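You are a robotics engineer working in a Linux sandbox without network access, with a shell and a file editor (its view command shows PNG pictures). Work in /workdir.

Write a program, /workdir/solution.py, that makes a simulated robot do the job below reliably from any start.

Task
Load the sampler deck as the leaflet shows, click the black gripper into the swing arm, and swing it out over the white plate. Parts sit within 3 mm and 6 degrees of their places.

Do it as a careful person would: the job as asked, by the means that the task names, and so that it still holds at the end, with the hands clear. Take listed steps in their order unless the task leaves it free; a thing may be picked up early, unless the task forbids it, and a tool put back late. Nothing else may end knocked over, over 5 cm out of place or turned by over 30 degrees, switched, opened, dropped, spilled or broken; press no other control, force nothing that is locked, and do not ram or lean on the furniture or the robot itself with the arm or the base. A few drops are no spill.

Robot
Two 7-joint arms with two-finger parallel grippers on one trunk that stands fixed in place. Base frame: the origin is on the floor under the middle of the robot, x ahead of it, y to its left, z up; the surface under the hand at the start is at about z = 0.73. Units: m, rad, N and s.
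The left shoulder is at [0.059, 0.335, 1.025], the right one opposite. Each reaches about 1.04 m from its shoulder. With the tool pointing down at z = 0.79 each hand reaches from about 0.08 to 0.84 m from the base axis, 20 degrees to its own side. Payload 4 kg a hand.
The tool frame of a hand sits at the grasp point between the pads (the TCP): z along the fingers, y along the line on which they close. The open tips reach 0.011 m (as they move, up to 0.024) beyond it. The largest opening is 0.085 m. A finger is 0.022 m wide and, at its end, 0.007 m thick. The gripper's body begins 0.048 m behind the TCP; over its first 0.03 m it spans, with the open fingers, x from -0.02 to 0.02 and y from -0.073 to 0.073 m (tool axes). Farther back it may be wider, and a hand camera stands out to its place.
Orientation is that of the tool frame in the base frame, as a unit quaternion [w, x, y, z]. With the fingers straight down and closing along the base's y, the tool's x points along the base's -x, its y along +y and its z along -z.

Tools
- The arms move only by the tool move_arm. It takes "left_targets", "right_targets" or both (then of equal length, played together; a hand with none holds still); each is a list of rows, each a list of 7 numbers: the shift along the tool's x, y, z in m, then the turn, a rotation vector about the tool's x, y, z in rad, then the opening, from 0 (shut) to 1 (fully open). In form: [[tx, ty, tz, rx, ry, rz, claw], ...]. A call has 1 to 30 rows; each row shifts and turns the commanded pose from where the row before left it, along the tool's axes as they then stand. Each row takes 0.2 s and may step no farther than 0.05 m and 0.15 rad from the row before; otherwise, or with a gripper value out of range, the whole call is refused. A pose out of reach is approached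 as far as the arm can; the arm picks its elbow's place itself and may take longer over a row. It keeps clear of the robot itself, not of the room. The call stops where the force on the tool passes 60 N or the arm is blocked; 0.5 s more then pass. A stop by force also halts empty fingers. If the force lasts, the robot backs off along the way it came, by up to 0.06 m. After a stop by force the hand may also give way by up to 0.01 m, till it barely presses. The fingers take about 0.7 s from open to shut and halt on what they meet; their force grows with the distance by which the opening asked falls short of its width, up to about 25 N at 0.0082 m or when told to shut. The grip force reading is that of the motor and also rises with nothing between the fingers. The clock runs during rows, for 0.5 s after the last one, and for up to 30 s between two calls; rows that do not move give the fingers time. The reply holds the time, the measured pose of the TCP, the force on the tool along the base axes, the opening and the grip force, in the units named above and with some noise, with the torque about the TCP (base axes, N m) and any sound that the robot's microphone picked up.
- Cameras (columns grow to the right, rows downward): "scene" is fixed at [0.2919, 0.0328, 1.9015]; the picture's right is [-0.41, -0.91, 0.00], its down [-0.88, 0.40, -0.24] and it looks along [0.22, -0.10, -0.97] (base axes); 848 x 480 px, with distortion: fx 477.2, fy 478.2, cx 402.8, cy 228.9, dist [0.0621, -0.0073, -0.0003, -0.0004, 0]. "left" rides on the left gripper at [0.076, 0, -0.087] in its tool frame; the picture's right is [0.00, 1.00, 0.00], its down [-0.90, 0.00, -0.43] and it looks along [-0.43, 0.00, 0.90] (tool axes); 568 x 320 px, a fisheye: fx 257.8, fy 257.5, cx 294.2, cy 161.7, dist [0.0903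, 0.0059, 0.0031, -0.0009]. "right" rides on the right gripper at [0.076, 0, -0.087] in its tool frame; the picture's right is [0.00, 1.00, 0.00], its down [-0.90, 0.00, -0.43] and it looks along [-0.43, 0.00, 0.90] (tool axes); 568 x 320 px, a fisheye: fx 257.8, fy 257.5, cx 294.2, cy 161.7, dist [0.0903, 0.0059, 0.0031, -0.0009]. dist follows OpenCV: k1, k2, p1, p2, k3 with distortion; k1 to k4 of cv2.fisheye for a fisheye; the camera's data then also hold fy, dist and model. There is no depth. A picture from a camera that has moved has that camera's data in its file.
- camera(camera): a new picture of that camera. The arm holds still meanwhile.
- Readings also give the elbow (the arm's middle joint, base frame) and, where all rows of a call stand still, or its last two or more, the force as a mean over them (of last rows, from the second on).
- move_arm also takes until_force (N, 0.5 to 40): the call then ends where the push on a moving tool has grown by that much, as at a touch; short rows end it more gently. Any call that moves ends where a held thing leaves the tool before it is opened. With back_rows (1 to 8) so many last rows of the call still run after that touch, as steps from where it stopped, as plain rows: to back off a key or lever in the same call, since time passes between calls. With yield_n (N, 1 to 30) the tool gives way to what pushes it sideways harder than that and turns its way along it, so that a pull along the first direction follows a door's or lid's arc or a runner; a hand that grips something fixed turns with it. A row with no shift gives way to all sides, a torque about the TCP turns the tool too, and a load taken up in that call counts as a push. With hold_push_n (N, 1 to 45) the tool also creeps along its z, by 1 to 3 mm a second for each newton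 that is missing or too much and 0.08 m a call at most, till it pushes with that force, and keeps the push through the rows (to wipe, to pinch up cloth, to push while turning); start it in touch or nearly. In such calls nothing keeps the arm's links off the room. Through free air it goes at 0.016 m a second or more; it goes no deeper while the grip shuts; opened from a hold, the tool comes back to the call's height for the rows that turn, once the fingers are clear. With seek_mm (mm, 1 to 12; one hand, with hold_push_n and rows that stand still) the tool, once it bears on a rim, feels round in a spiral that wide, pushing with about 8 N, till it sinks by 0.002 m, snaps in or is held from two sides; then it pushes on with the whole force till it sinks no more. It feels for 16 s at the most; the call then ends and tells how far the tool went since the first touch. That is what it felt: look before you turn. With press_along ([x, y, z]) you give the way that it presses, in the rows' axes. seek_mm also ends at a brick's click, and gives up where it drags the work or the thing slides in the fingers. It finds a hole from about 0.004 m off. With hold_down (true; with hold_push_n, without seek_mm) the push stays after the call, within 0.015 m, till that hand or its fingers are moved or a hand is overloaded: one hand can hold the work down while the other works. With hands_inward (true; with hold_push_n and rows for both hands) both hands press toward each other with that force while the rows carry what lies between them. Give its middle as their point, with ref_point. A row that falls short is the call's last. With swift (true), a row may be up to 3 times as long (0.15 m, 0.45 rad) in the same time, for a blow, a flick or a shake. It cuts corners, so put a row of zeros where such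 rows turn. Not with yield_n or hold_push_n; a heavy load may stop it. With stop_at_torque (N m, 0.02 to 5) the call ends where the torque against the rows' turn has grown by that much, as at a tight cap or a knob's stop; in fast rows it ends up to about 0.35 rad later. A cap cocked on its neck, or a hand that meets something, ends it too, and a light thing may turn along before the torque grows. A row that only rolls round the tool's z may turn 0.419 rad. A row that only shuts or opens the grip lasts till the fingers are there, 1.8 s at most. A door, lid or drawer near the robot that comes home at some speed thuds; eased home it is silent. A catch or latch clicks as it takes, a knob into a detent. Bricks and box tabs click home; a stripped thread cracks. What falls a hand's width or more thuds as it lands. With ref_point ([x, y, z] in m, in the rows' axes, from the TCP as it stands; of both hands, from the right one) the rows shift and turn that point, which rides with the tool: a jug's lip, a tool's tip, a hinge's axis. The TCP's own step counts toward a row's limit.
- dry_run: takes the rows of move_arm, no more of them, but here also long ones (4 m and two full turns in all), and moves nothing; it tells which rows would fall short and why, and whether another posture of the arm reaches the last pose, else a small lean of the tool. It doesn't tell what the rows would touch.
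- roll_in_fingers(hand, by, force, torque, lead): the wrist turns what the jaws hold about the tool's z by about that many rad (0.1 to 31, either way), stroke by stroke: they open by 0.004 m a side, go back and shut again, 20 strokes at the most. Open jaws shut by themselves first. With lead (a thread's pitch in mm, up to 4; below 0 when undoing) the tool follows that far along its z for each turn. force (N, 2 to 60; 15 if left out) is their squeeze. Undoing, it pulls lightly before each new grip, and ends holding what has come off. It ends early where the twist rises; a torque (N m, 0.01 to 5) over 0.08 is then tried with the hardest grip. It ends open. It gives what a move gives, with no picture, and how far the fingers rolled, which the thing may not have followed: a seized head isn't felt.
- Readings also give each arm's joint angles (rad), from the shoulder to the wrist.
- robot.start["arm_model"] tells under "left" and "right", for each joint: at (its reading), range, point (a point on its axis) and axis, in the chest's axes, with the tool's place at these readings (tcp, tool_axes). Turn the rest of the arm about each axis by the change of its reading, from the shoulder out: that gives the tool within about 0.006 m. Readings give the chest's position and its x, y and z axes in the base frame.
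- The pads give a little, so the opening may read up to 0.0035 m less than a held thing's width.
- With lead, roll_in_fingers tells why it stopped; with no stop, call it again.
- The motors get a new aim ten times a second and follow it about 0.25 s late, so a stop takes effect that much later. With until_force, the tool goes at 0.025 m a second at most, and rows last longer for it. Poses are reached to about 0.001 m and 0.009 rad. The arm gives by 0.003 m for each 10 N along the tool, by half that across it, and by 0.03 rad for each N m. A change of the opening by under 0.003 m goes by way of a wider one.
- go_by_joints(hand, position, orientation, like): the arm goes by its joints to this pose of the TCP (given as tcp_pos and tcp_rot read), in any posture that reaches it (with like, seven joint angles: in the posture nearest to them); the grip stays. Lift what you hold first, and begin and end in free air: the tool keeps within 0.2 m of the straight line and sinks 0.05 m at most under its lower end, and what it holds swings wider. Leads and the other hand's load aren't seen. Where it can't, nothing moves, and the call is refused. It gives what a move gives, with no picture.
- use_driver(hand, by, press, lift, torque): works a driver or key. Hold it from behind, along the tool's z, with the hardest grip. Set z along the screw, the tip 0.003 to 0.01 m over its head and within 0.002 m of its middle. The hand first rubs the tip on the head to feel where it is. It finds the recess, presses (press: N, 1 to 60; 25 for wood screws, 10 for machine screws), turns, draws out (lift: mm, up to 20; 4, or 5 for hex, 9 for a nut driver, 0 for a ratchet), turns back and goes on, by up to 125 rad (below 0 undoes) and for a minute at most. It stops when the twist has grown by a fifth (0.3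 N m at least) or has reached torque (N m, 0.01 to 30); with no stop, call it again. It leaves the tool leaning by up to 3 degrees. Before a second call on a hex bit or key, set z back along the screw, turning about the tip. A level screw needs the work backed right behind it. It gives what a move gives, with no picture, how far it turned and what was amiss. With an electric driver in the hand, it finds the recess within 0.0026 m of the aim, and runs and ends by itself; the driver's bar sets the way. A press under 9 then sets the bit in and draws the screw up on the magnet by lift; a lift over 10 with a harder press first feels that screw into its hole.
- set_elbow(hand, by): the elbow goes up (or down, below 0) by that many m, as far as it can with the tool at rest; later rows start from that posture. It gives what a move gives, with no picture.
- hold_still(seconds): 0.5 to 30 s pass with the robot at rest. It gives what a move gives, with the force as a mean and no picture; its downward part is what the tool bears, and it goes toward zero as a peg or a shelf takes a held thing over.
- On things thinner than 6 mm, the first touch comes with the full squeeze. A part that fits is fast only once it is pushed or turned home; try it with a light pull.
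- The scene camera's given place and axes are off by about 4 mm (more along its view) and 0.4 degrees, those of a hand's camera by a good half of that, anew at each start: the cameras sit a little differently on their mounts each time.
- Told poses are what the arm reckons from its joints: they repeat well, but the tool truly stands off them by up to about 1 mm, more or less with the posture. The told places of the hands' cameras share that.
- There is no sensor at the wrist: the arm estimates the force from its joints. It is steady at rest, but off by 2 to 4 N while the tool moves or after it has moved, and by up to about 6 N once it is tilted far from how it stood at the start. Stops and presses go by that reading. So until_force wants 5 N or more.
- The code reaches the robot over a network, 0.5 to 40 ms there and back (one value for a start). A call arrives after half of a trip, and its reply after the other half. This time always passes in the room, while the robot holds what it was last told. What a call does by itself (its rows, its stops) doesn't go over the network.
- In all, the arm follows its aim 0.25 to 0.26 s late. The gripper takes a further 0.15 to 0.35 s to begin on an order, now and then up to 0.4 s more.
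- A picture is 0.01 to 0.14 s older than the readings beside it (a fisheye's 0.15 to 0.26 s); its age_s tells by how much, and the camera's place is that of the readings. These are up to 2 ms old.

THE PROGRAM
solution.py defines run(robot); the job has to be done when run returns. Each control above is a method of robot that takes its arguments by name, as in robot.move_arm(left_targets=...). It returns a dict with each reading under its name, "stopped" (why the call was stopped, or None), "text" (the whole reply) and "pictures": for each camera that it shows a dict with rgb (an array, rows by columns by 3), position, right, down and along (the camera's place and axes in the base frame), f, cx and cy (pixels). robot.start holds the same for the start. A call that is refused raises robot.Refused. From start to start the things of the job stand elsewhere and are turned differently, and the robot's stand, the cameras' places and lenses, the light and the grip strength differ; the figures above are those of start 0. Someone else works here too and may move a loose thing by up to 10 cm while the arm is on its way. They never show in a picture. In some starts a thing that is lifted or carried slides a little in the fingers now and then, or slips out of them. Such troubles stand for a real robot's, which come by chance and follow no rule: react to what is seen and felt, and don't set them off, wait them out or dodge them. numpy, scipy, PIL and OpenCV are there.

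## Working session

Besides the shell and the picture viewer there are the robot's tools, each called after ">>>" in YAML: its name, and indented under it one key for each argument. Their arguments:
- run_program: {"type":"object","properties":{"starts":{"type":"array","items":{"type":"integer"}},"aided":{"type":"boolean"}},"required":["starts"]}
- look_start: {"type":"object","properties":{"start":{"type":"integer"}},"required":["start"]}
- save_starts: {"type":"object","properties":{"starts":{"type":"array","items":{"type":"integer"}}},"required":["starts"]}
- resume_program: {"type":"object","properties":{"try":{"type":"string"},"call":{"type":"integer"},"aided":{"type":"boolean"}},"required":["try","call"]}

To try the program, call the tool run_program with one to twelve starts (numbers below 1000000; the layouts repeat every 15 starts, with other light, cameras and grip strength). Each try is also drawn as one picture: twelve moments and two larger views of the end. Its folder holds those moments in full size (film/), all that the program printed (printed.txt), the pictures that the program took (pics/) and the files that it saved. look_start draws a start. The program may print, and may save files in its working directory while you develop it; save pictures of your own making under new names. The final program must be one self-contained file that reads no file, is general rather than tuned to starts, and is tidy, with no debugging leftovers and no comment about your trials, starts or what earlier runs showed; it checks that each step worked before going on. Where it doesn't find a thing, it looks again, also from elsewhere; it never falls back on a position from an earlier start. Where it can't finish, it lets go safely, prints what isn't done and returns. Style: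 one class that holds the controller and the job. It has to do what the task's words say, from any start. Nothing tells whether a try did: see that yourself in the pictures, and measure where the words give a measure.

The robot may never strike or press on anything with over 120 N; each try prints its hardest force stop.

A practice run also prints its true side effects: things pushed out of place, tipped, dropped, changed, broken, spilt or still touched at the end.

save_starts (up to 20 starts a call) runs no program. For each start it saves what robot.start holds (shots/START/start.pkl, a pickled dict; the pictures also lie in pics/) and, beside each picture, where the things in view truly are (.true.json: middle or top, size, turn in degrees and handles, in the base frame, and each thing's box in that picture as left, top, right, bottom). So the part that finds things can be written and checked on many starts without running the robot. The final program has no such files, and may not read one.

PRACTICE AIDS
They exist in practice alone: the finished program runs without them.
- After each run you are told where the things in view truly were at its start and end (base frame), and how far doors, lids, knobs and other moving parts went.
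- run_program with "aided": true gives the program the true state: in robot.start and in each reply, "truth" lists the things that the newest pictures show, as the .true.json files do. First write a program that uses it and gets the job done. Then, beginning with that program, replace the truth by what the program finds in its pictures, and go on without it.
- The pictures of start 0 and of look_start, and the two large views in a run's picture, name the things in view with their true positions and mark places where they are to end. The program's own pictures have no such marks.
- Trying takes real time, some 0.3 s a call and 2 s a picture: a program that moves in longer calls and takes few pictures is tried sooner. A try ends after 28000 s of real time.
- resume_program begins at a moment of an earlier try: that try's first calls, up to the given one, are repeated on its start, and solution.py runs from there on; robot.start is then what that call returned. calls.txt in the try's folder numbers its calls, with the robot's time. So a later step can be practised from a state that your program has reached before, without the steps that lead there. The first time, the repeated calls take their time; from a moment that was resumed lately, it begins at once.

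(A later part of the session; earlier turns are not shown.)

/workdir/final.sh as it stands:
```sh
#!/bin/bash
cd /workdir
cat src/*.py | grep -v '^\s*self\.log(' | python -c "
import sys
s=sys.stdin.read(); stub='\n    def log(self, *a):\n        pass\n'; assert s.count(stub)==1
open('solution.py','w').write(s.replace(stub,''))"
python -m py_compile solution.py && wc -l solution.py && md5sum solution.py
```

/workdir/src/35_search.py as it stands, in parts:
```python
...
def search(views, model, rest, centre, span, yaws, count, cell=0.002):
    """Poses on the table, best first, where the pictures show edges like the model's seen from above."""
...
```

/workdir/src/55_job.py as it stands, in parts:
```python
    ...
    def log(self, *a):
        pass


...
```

```bash
cd /workdir && python3 - <<'E'
import glob,re,collections
rows=[]
for f in sorted(glob.glob('runs/0[2-4]*/log.txt')):
    if int(f[5:8])<26: continue
    name=None; L=open(f).read().split('\n')
    for i,l in enumerate(L):
        m=re.search(r'===== (.*?) (left|right) w (\S+) .*?(final|RELAY)',l)
        if m: name,hand,w,fin=m.groups()
        m=re.search(r'\[(\d+) (\d+)s\] seat \[(.*?)\] F\[(.*?)\]',l)
        if m and name:
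            z=float(m[3].split(',')[2]); F=float(m[4].split(',')[2])
            prev=max(j for j in range(i) if ' align ' in L[j]); calls=int(m[1])-int(L[prev][1:].split()[0])
            rows.append((name,fin,z,F,calls,f[5:-8],hand))
print(len(rows),collections.Counter(r[4] for r in rows))
by=collections.Counter((r[0]) for r in rows if r[1]=='final'); 
for n in by:
    R=[r for r in rows if r[0]==n and r[1]=='final']
    print(n,len(R),'3calls',sum(r[4]==3 for r in R),[(r[2],r[3],r[4]) for r in R if r[2]>3])
print('relay',[(r[0][:6],r[2],r[3],r[4]) for r in rows if r[1]!='final' and r[2]>3])
E
```

```text
1217 Counter({2: 762, 3: 455})
waste cup 55 3calls 3 [(7.9, 0.5, 3), (3.6, 5.9, 2), (3.5, 4.8, 2), (3.3, -0.4, 3)]
dye vial 52 3calls 1 []
tube block 61 3calls 12 [(3.8, 1.7, 3), (4.9, 0.7, 3), (4.4, -0.3, 3), (6.9, -1.6, 3), (4.6, -1.4, 3)]
blue trough 56 3calls 8 [(4.8, 1.7, 3)]
orange trough 53 3calls 3 []
tip rack 54 3calls 11 []
purple tube 126 3calls 66 [(24.7, -0.1, 3), (24.4, -1.1, 3), (24.3, -0.3, 3), (24.0, -1.2, 3), (24.2, 1.3, 3), (24.1, -0.6, 3), (24.1, -1.5, 3), (24.1, -0.1, 3), (24.4, -0.7, 3), (24.5, 1.0, 3), (24.6, -0.8, 3), (24.4, -0.7, 3), (24.5, -0.1, 3), (24.6, -1.7, 3), (24.2, 0.7, 3), (24.3, -0.6, 3), (23.8, -0.8, 3), (21.9, -1.7, 3), (22.3, 0.3, 3), (22.4, 0.4, 3), (22.6, 0.1, 3), (22.5, -0.3, 3), (22.7, 2.2, 3), (24.4, 1.2, 3), (24.6, -0.1, 3), (24.7, 0.1, 3), (24.5, 1.2, 3), (24.9, -0.5, 3), (24.4, -0.3, 3), (24.4, 1.7, 3), (24.5, 0.2, 3), (24.5, 0.3, 3), (24.3, -1.3, 3), (24.6, -1.2, 3), (24.9, 2.0, 3), (24.6, -0.2, 3), (24.3, -0.8, 3), (24.0, 0.3, 3), (23.7, -0.3, 3), (23.2, 2.0, 3), (23.8, 0.4, 3), (23.7, 0.4, 3), (23.7, -0.1, 3), (23.6, -1.2, 3), (21.5, 0.2, 3), (21.7, -0.5, 3), (21.7, 1.2, 3), (22.0, -0.2, 3), (22.2, -0.5, 3), (22.0, -0.4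, 3), (21.9, 0.3, 3), (24.3, -1.1, 3), (24.0, -0.3, 3), (25.3, 0.6, 3), (25.0, -0.7, 3), (24.5, -1.0, 3), (24.5, 1.9, 3), (26.6, 0.2, 3), (22.5, 0.9, 3), (22.9, 1.0, 3), (23.0, 0.2, 3), (23.5, -0.2, 3), (22.8, -0.1, 3), (23.4, 1.3, 3), (23.2, -0.4, 3)]
green tube 131 3calls 71 [(25.4, -0.7, 3), (25.3, -2.1, 3), (25.2, 0.2, 3), (25.2, -0.3, 3), (25.0, 0.0, 3), (25.2, -0.7, 3), (25.0, 0.0, 3), (24.5, 1.7, 3), (24.7, 0.3, 3), (24.8, -1.0, 3), (24.7, -1.1, 3), (24.8, -0.9, 3), (24.8, -0.4, 3), (25.0, 0.5, 3), (24.6, -1.1, 3), (24.6, -0.5, 3), (24.8, -0.4, 3), (24.4, -0.5, 3), (24.5, -1.3, 3), (24.7, -0.6, 3), (24.2, -0.8, 3), (24.1, -2.6, 3), (24.3, -1.1, 3), (24.3, -0.5, 3), (24.8, -0.9, 3), (24.3, -1.4, 3), (24.6, 0.3, 3), (24.7, 0.0, 3), (23.9, 0.3, 3), (23.9, 1.9, 3), (23.9, -0.5, 3), (23.4, -0.3, 3), (23.3, 0.6, 3), (23.7, 0.3, 3), (23.3, 0.0, 3), (23.7, -0.4, 3), (23.8, -0.8, 3), (23.3, -0.4, 3), (23.0, 0.6, 3), (23.5, -0.4, 3), (23.1, -1.7, 3), (23.1, 0.5, 3), (25.4, 0.9, 3), (25.4, 0.3, 3), (25.2, 0.7, 3), (25.3, -0.1, 3), (25.1, -0.9, 3), (25.5, 0.5, 3), (25.4, -0.7, 3), (23.8, -1.0, 3), (23.9, -1.5, 3), (23.4, 0.0, 3), (23.6, -1.1, 3), (23.3, -0.8, 3), (23.3, -2.0, 3), (23.4, 0.0, 3), (25.1, -0.4, 3), (24.7, 1.0, 3), (24.5, 0.2, 3), (24.4, 0.1, 3), (24.5, -1.1, 3), (24.6, -0.2, 3), (24.9, 0.4, 3), (24.2, 0.7, 3), (23.5, 0.8, 3), (23.2, -1.0, 3), (23.7, -0.6, 3), (23.2, 0.8, 3), (23.3, 0.0, 3), (22.8, 0.1, 3)]
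yellow tube 132 3calls 71 [(26.3, -1.4, 3), (26.4, 0.9, 3), (26.4, -1.2, 3), (26.3, -1.7, 3), (26.5, 0.4, 3), (26.7, -1.8, 3), (26.4, -0.4, 3), (24.3, 1.0, 3), (23.9, -1.4, 3), (24.0, -0.2, 3), (23.6, -0.3, 3), (23.7, 0.5, 3), (23.7, 0.4, 3), (23.3, -0.7, 3), (24.0, -0.3, 3), (23.6, -0.2, 3), (23.9, 0.4, 3), (23.6, 0.5, 3), (23.4, 0.4, 3), (23.3, -0.2, 3), (23.1, 0.1, 3), (25.2, -0.8, 3), (25.5, -0.2, 3), (25.0, 0.1, 3), (25.4, -0.6, 3), (25.3, -0.5, 3), (25.1, -0.3, 3), (24.8, -0.5, 3), (24.7, -1.1, 3), (24.9, -0.1, 3), (25.0, -0.1, 3), (25.0, 0.0, 3), (24.7, -0.1, 3), (24.9, -0.9, 3), (24.7, -1.1, 3), (25.6, -0.7, 3), (25.1, -0.8, 3), (25.3, -1.5, 3), (25.4, -0.8, 3), (25.1, 0.1, 3), (25.2, -0.6, 3), (25.1, -0.4, 3), (25.4, -0.8, 3), (25.1, -0.7, 3), (25.4, -1.3, 3), (25.3, 0.1, 3), (25.1, -1.4, 3), (25.3, -0.9, 3), (25.4, -1.2, 3), (24.6, -1.0, 3), (24.5, -0.3, 3), (24.6, -0.5, 3), (24.7, -0.1, 3), (24.0, -0.9, 3), (23.8, 0.0, 3), (24.3, -0.2, 3), (25.0, -1.3, 3), (25.0, 0.1, 3), (25.1, -0.3, 3), (25.0, 0.3, 3), (25.1, -1.5, 3), (25.0, -1.0, 3), (25.1, -0.1, 3), (23.9, 0.6, 3), (23.8, -1.1, 3), (23.9, -0.5, 3), (23.8, -1.0, 3), (23.3, -0.2, 3), (23.0, -2.5, 3), (23.1, 0.4, 3)]
red tube 132 3calls 76 [(25.8, -1.5, 3), (25.4, -0.8, 3), (25.2, -0.3, 3), (25.0, -1.2, 3), (24.8, -0.2, 3), (24.9, -0.6, 3), (24.9, -0.7, 3), (24.3, 0.1, 3), (24.4, -0.5, 3), (24.1, 0.3, 3), (24.0, 0.2, 3), (24.2, -0.4, 3), (23.9, -0.3, 3), (24.0, -1.5, 3), (24.5, 0.5, 3), (24.9, -0.2, 3), (25.1, -1.0, 3), (25.0, -2.6, 3), (25.0, -1.3, 3), (25.2, -0.3, 3), (25.2, 0.8, 3), (24.5, 0.4, 3), (24.9, -0.6, 3), (24.8, -0.1, 3), (24.8, -1.5, 3), (24.2, -0.1, 3), (24.5, -1.3, 3), (25.3, 0.3, 3), (25.0, -1.6, 3), (25.2, -1.4, 3), (25.1, -1.4, 3), (25.2, -0.5, 3), (25.3, -1.5, 3), (25.2, -0.4, 3), (25.0,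 -2.4, 3), (24.6, -0.5, 3), (24.5, -1.7, 3), (24.3, 0.5, 3), (24.3, -1.0, 3), (24.5, 0.1, 3), (24.3, -0.6, 3), (24.5, -1.6, 3), (26.2, -2.2, 3), (26.5, -2.0, 3), (26.2, -1.3, 3), (26.4, -1.5, 3), (26.1, -1.7, 3), (26.4, -0.5, 3), (26.0, -2.3, 3), (25.4, -2.3, 3), (25.1, -0.6, 3), (24.9, 0.5, 3), (25.0, -0.8, 3), (25.2, -1.3, 3), (25.0, 0.0, 3), (25.2, -1.9, 3), (24.0, -0.3, 3), (24.2, -0.4, 3), (24.2, -1.5, 3), (23.7, -1.8, 3), (23.9, -1.6, 3), (23.7, 0.0, 3), (23.9, -1.3, 3), (24.5, -1.5, 3), (24.9, 0.0, 3), (24.7, -0.3, 3), (24.8, -1.1, 3), (24.9, -0.1, 3), (24.7, 0.3, 3), (25.0, -0.5, 3)]
assay plate 52 3calls 12 []
plate cover 81 3calls 43 [(9.0, -1.7, 3), (9.0, 1.6, 3), (9.0, -0.8, 3), (8.9, 1.8, 3), (9.1, 2.2, 3), (9.1, 2.0, 3), (7.9, 1.9, 3), (9.6, 1.7, 3), (7.3, 1.1, 3), (5.2, 0.4, 3), (6.5, 1.0, 3), (9.0, 1.0, 3), (3.4, 0.2, 3), (7.2, 0.2, 3), (8.2, 0.5, 3), (8.9, 0.5, 3), (8.1, 1.4, 3), (4.7, 10.3, 3), (5.0, 7.4, 3), (8.1, 8.7, 3), (5.9, 6.7, 3), (10.6, 2.4, 3), (4.5, 9.9, 3), (9.1, 2.3, 3), (4.9, 7.7, 2)]
black gripper 57 3calls 24 [(3.3, 5.3, 2), (19.0, 1.8, 3), (15.2, 1.6, 3), (3.2, 6.4, 2), (14.1, -1.5, 3), (3.3, 5.7, 3), (15.2, 0.6, 3), (3.8, 5.5, 3)]
relay [('tip ra', 3.6, 1.7, 3), ('tip ra', 4.0, 0.1, 3), ('tip ra', 4.1, 0.5, 3), ('tip ra', 4.2, -0.4, 3), ('tip ra', 4.4, -0.7, 3), ('tip ra', 4.4, 0.4, 3), ('tip ra', 4.2, 0.9, 3), ('tip ra', 5.4, -0.4, 3), ('tip ra', 5.4, 0.1, 3), ('tip ra', 5.3, -0.5, 3), ('tip ra', 5.0, -0.5, 3), ('tip ra', 5.1, -0.1, 3), ('tip ra', 5.4, 1.0, 3), ('tip ra', 5.6, 1.1, 3), ('tip ra', 14.1, 1.7, 3), ('tip ra', 13.9, 1.7, 3), ('tip ra', 13.8, 1.0, 3), ('tip ra', 13.9, 1.0, 3), ('tip ra', 14.0, 2.1, 3), ('tip ra', 13.8, 1.0, 3), ('tip ra', 14.1, 1.9, 3), ('tip ra', 14.1, 1.2, 3), ('tip ra', 14.0, 0.6, 3), ('tip ra', 14.0, 0.0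, 3), ('tip ra', 14.3, 0.5, 3), ('tip ra', 14.2, 1.5, 3), ('tip ra', 14.3, 1.9, 3), ('tip ra', 14.1, 3.7, 3), ('green ', 23.8, 0.2, 3), ('green ', 24.5, 0.9, 3), ('green ', 23.9, 3.6, 3), ('green ', 23.8, -0.3, 3), ('green ', 23.9, 1.3, 3), ('green ', 24.2, 0.8, 3), ('green ', 23.1, 1.6, 3), ('green ', 26.9, 3.0, 3), ('green ', 23.4, 1.5, 3), ('green ', 22.6, 2.0, 3), ('green ', 26.5, 5.3, 3), ('green ', 25.2, 0.7, 3), ('green ', 25.5, 4.7, 3), ('green ', 26.8, 4.2, 3), ('yellow', 21.3, 4.1, 3), ('yellow', 19.2, 2.2, 3)]
```

```bash
cd /workdir && python3 - <<'E'
import glob,re,collections
rows=[]
for f in sorted(glob.glob('runs/0[2-4]*/log.txt')):
    if int(f[5:8])<26: continue
    name=None; L=open(f).read().split('\n')
    for i,l in enumerate(L):
        m=re.search(r'===== (.*?) (left|right) w (\S+) .*?(final|RELAY)',l)
        if m: name,hand,w,fin=m.groups()
        m=re.search(r'\[(\d+) (\d+)s\] seat \[(.*?)\] F\[(.*?)\]',l)
        if m and name:
            z=float(m[3].split(',')[2]); F=float(m[4].split(',')[2])
            rows.append((name,fin,z,F,f[5:-8]))
c=collections.Counter((r[4],r[0]) for r in rows if r[2]>5)
print(sorted(c.items()))
E
grep -n "green tube" -A14 runs/036_start106/log.txt | head -20 | cut -c1-170
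```

```text
[(('026_start50', 'plate cover'), 4), (('026_start57', 'plate cover'), 2), (('028_start54', 'plate cover'), 1), (('029_start62', 'waste cup'), 1), (('029_start64', 'black gripper'), 1), (('029_start69', 'plate cover'), 1), (('031_start61', 'plate cover'), 1), (('031_start64', 'black gripper'), 1), (('031_start66', 'tube block'), 1), (('031_start67', 'tip rack'), 20), (('032_start72', 'plate cover'), 3), (('033_start62', 'green tube'), 14), (('033_start62', 'yellow tube'), 2), (('033_start64', 'black gripper'), 1), (('033_start64', 'plate cover'), 4), (('033_start67', 'green tube'), 70), (('033_start67', 'purple tube'), 65), (('033_start67', 'red tube'), 70), (('033_start67', 'yellow tube'), 70), (('034_start63', 'plate cover'), 2), (('034_start64', 'black gripper'), 1), (('034_start65', 'plate cover'), 1), (('036_start103', 'plate cover'), 1)]
9:[25 30s] note green tube found 0.64
10-[25 30s] note yellow tube found 0.71
11-[25 30s] note red tube found 0.69
12-[25 30s] note dye vial found 0.64
13-[25 30s] note plate cover found 0.49
14-[25 30s] ===== waste cup right w 0.044 turn 0 final lean 20 cost 1.0 [60.0, 60.0]
15-[28 52s] take  v17 [-0.1, -1.1, 0.0] [0.0, 0.0, 0.0] agr 0.86 m 0.85 n48 TRUE-est [0, 1, 0] tilt 0
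16-[31 58s] grip F[1.0, 0.9, -0.2] op0.0435 g23.2
17-[32 58s] held  v18 [0.0, 0.7, -0.0] [-0.0, 0.2, -0.0] agr 0.76 m 0.76 n64 TRUE-est [1, -1, 0] tilt 0
18-[35 64s] held  v19 [-0.1, 0.1, -0.4] [-0.0, -0.0, -0.0] agr 0.86 m 0.86 n64 TRUE-est [1, -1, 0] tilt 1
19-[35 64s] align [-1.6, -1.7, 1.4, -2.1, -6.6, 6.4] reg [0.9, 0.4, 0.5] [-0.0, -0.2, -0.1]
20-[37 67s] seat [0.4, 0.5, 0.8, -0.2, -3.0, 4.1] F[-0.7, -0.7, 1.8] op0.0435 g23.8
21-[40 72s] inspect waste cup v20 [0.0, 0.4, 1.2] [-0.1, 0.1, -0.0] agr 0.85 m 0.84 n48 TRUE-est [0, 0, -1] tilt 0
22-[40 72s] ===== dye vial left w 0.028 turn 0 final lean 10 cost 1.0 [44.0, 44.0]
23-[44 87s] take  v21 [0.1, 0.3, 0.0] [0.0, 0.0, 0.0] agr 0.64 m 0.61 n46 TRUE-est [0, 1, 0] tilt 0
--
70:[128 232s] ===== green tube right w 0.018 turn 0 final lean 10 cost 1.6 [34.0, 34.0]
71-[131 243s] take  v45 [0.7, -0.2, 0.0] [0.0, 0.0, 0.0] agr 0.74 m 0.73 n68 TRUE-est [0, 1, -1] tilt 0
72-[134 249s] grip F[-0.5, -0.8, 0.2] op0.0177 g23.2
73-[135 249s] held  v46 [-0.8, 0.4, -0.5] [0.1, -0.3, 0.0] agr 0.56 m 0.55 n46 TRUE-est [1, 0, 0] tilt 1
```

```bash
cd /workdir && cat > dev/t43.py <<'E'
import glob,re,collections,numpy as np
rows=[]
for f in sorted(glob.glob('runs/0[2-4]*/log.txt')):
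    if int(f[5:8])<26: continue
    name=None; L=open(f).read().split('\n'); held=None; n=0
    for i,l in enumerate(L):
        m=re.search(r'===== (.*?) (left|right) w (\S+) turn (\S+) (final|RELAY) lean (\S+)',l)
        if m: name,hand,w,turn,fin,lean=m.groups(); n=0; held=None
        m=re.search(r'held .*TRUE-est \[(.*?)\]',l)
        if m: held=[int(x) for x in m[1].split(',')]
        m=re.search(r'align .* reg \[(.*?)\]',l)
        if m: reg=[float(x) for x in m[1].split(',')]
        m=re.search(r'\[(\d+) (\d+)s\] seat \[(.*?)\] F\[(.*?)\]',l)
        if m and name and held and n==0 and fin=='final':
            n=1; rows.append((name,w,hand,int(lean),held,float(m[3].split(',')[2]),f[5:-8],reg))
for k in sorted({(r[0],r[1]) for r in rows}):
    H=np.array([r[4] for r in rows if (r[0],r[1])==k]); print(k,len(H),H.mean(0).round(2),H.std(0).round(2))
for r in sorted(rows,key=lambda r:r[1:4]):
    if r[0]=='plate cover': print(*r[1:],'JAM' if r[5]>3 else '')
E
python3 dev/t43.py
```

```text
('assay plate', '0.054') 50 [ 0.44 -0.44  0.18] [0.9  0.7  0.62]
('black gripper', '0.034') 50 [ 0.6  -0.38 -0.16] [0.77 0.77 0.64]
('blue trough', '0.028') 54 [ 0.3  -0.61  0.72] [1.21 0.83 0.78]
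('dye vial', '0.021') 2 [ 0.5 -0.5 -0.5] [0.5 0.5 0.5]
('dye vial', '0.028') 49 [ 0.14 -0.49  0.12] [1.16 0.73 0.77]
('green tube', '0.018') 60 [ 0.33 -0.48  0.47] [1.22 0.79 0.72]
('orange trough', '0.028') 53 [ 0.28 -0.55  0.64] [2.21 0.86 1.47]
('plate cover', '0.008') 10 [ 0.8 -0.4 -0.8] [1.08 0.49 1.47]
('plate cover', '0.032') 37 [ 0.08 -0.54  0.3 ] [0.78 0.83 0.77]
('plate cover', '0.059') 6 [0.5 0.  0. ] [0.76 0.58 0.58]
('purple tube', '0.018') 61 [ 0.66 -0.57 -0.21] [2.06 0.76 2.31]
('red tube', '0.018') 60 [ 0.05 -0.45  0.48] [1.31 0.72 0.99]
('tip rack', '0.05') 53 [ 0.75 -0.57 -0.25] [1.08 0.88 0.67]
('tube block', '0.034') 56 [ 0.52 -0.77  0.21] [1.25 0.73 1.15]
('waste cup', '0.044') 53 [ 0.02 -0.49  0.49] [1.09 0.6  1.22]
('yellow tube', '0.018') 61 [ 0.16 -0.54  0.52] [1.16 0.93 0.72]
0.008 right 10 [0, 0, 0] 1.0 029_start11 [-0.8, 0.3, 1.1] 
0.008 right 10 [-2, 0, 0] 1.0 029_start64 [-1.2, 0.3, 1.3] 
0.008 right 10 [1, 0, -1] 1.0 032_start71 [-0.3, 0.2, 1.3] 
0.008 right 10 [1, -1, -1] 3.4 032_start73 [1.2, 0.8, 1.5] JAM
0.008 right 10 [2, -1, -5] 0.5 032_start73 [1.2, 0.8, 1.4] 
0.008 right 10 [2, 0, 0] 0.6 036_start101 [1.1, 0.2, 0.2] 
0.008 right 10 [1, 0, -1] 4.5 036_start103 [0.1, 0.4, 1.4] JAM
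0.008 right 20 [1, -1, 0] 1.3 029_start63 [0.3, 0.6, 1.1] 
0.008 right 20 [1, 0, 0] 0.3 032_start78 [-0.5, 0.2, 0.9] 
0.008 right 20 [1, -1, 0] 4.7 034_start63 [0.8, 0.6, 1.3] JAM
0.032 left -20 [0, -2, 0] 8.1 034_start63 [-0.8, -0.7, 0.7] JAM
0.032 left 10 [0, -1, 1] 1.6 033_start67 [-0.4, -0.6, 0.3] 
0.032 left 20 [0, 0, -1] 0.0 031_start62 [0.3, -0.2, 0.3] 
0.032 left 20 [1, 0, -1] 0.4 034_start63 [0.2, -0.2, 0.7] 
0.032 left 20 [2, -2, 0] 4.9 036_start103 [1.0, -0.8, 0.4] JAM
0.032 right -20 [-1, 0, 1] 7.9 028_start54 [-0.7, -0.5, 1.1] JAM
0.032 right -20 [-1, -1, 1] -0.3 029_start67 [-0.8, -0.8, 0.3] 
0.032 right -20 [0, 0, 1] 9.6 029_start69 [-0.0, -1.7, 0.8] JAM
0.032 right -20 [0, 0, 1] 0.9 034_start67 [-1.0, -0.9, 0.3] 
0.032 right -10 [0, -1, 0] 2.0 026_start60 [-0.0, -0.5, 0.4] 
0.032 right -10 [-1, 0, 1] 1.6 034_start62 [-0.2, 0.2, 0.6] 
0.032 right 0 [0, -1, 1] 1.5 029_start61 [-1.3, -0.1, 0.4] 
0.032 right 0 [0, 0, 0] 0.6 029_start62 [0.3, -0.5, 0.5] 
0.032 right 0 [0, -1, 0] 1.7 029_start65 [-1.8, -0.5, 0.8] 
0.032 right 0 [1, 0, -1] 5.2 032_start72 [0.7, -1.0, 0.6] JAM
0.032 right 0 [0, -1, 0] 0.7 032_start75 [-0.1, -1.0, 0.8] 
0.032 right 0 [0, 0, 0] 0.8 032_start76 [0.0, 0.1, 0.5] 
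0.032 right 0 [-1, -1, 0] 1.5 032_start77 [-0.4, 0.1, 0.4] 
0.032 right 0 [-1, -2, -1] 7.2 033_start64 [-1.3, -1.1, 1.5] JAM
0.032 right 0 [0, 0, -1] 0.1 034_start61 [-1.3, -0.1, 0.5] 
0.032 right 0 [-1, -3, -1] 0.6 034_start64 [-1.6, -1.3, 1.6] 
0.032 right 0 [-1, 0, 2] 10.6 034_start65 [-2.0, -0.4, 1.0] JAM
0.032 right 0 [1, 0, 0] 0.9 036_start106 [-0.7, 0.5, 0.6] 
0.032 right 10 [0, 0, 1] 1.4 026_start49 [-0.5, 0.9, 0.8] 
0.032 right 10 [-1, 0, 1] 1.7 026_start51 [-0.4, 0.9, 1.1] 
0.032 right 10 [0, 0, 1] 1.3 026_start53 [-0.4, 0.6, 0.8] 
0.032 right 10 [0, 0, 1] 1.7 026_start59 [-0.7, 0.5, 0.9] 
0.032 right 10 [0, 1, 1] 0.9 029_start49 [-0.2, 0.2, 0.8] 
0.032 right 10 [0, -1, 0] 1.0 029_start66 [-0.4, 0.7, 0.6] 
0.032 right 10 [0, 1, 1] 1.7 029_start68 [-0.3, 0.5, 0.7] 
0.032 right 10 [0, 0, 0] 0.4 031_start66 [0.0, 0.6, 0.6] 
0.032 right 10 [1, -1, 0] 0.0 032_start74 [-2.4, 0.3, 0.6] 
0.032 right 10 [0, 0, 0] 0.5 033_start66 [-0.4, 0.5, 0.8] 
0.032 right 30 [1, -1, 1] 1.1 029_start70 [-1.0, 0.3, 1.6] 
0.032 right 30 [2, -1, 0] 0.8 031_start70 [-0.7, -0.1, 1.5] 
0.032 right 30 [1, -1, 0] 1.0 033_start70 [-0.7, 0.0, 1.8] 
0.032 right 38 [1, -1, 1] 1.1 026_start55 [-0.2, 0.6, 1.0] 
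0.059 right 0 [0, 0, 0] 9.0 026_start50 [-0.2, 0.0, 0.4] JAM
0.059 right 0 [0, 0, 0] 1.0 026_start56 [0.1, 0.7, 0.8] 
0.059 right 0 [0, 0, 0] 1.0 026_start57 [0.4, 0.3, 1.4] 
0.059 right 0 [0, 1, -1] 0.5 026_start58 [0.9, 0.5, 1.2] 
0.059 right 10 [2, -1, 1] 1.6 026_start52 [1.6, 0.7, 1.5] 
0.059 right 10 [1, 0, 0] 9.1 026_start57 [-0.0, 0.6, 1.2] JAM
```

```bash
cd /workdir && ./final.sh && python dev/lint.py | grep -v "^shadow \(turn\|name\)"; awk 'length>120' solution.py; grep -c "self.log\|pickle\|open(" solution.py; diff solution.py dev/final_039.py | grep -c '^[<>]'; cp solution.py dev/final_041.py; rm -rf dev/src_041; cp -r src dev/src_041
```

```text
1862 solution.py
ec73f0afad38aadd53de4a863affc608  solution.py
missing attrs set() unused {'__init__', 'run'}
0
32
```

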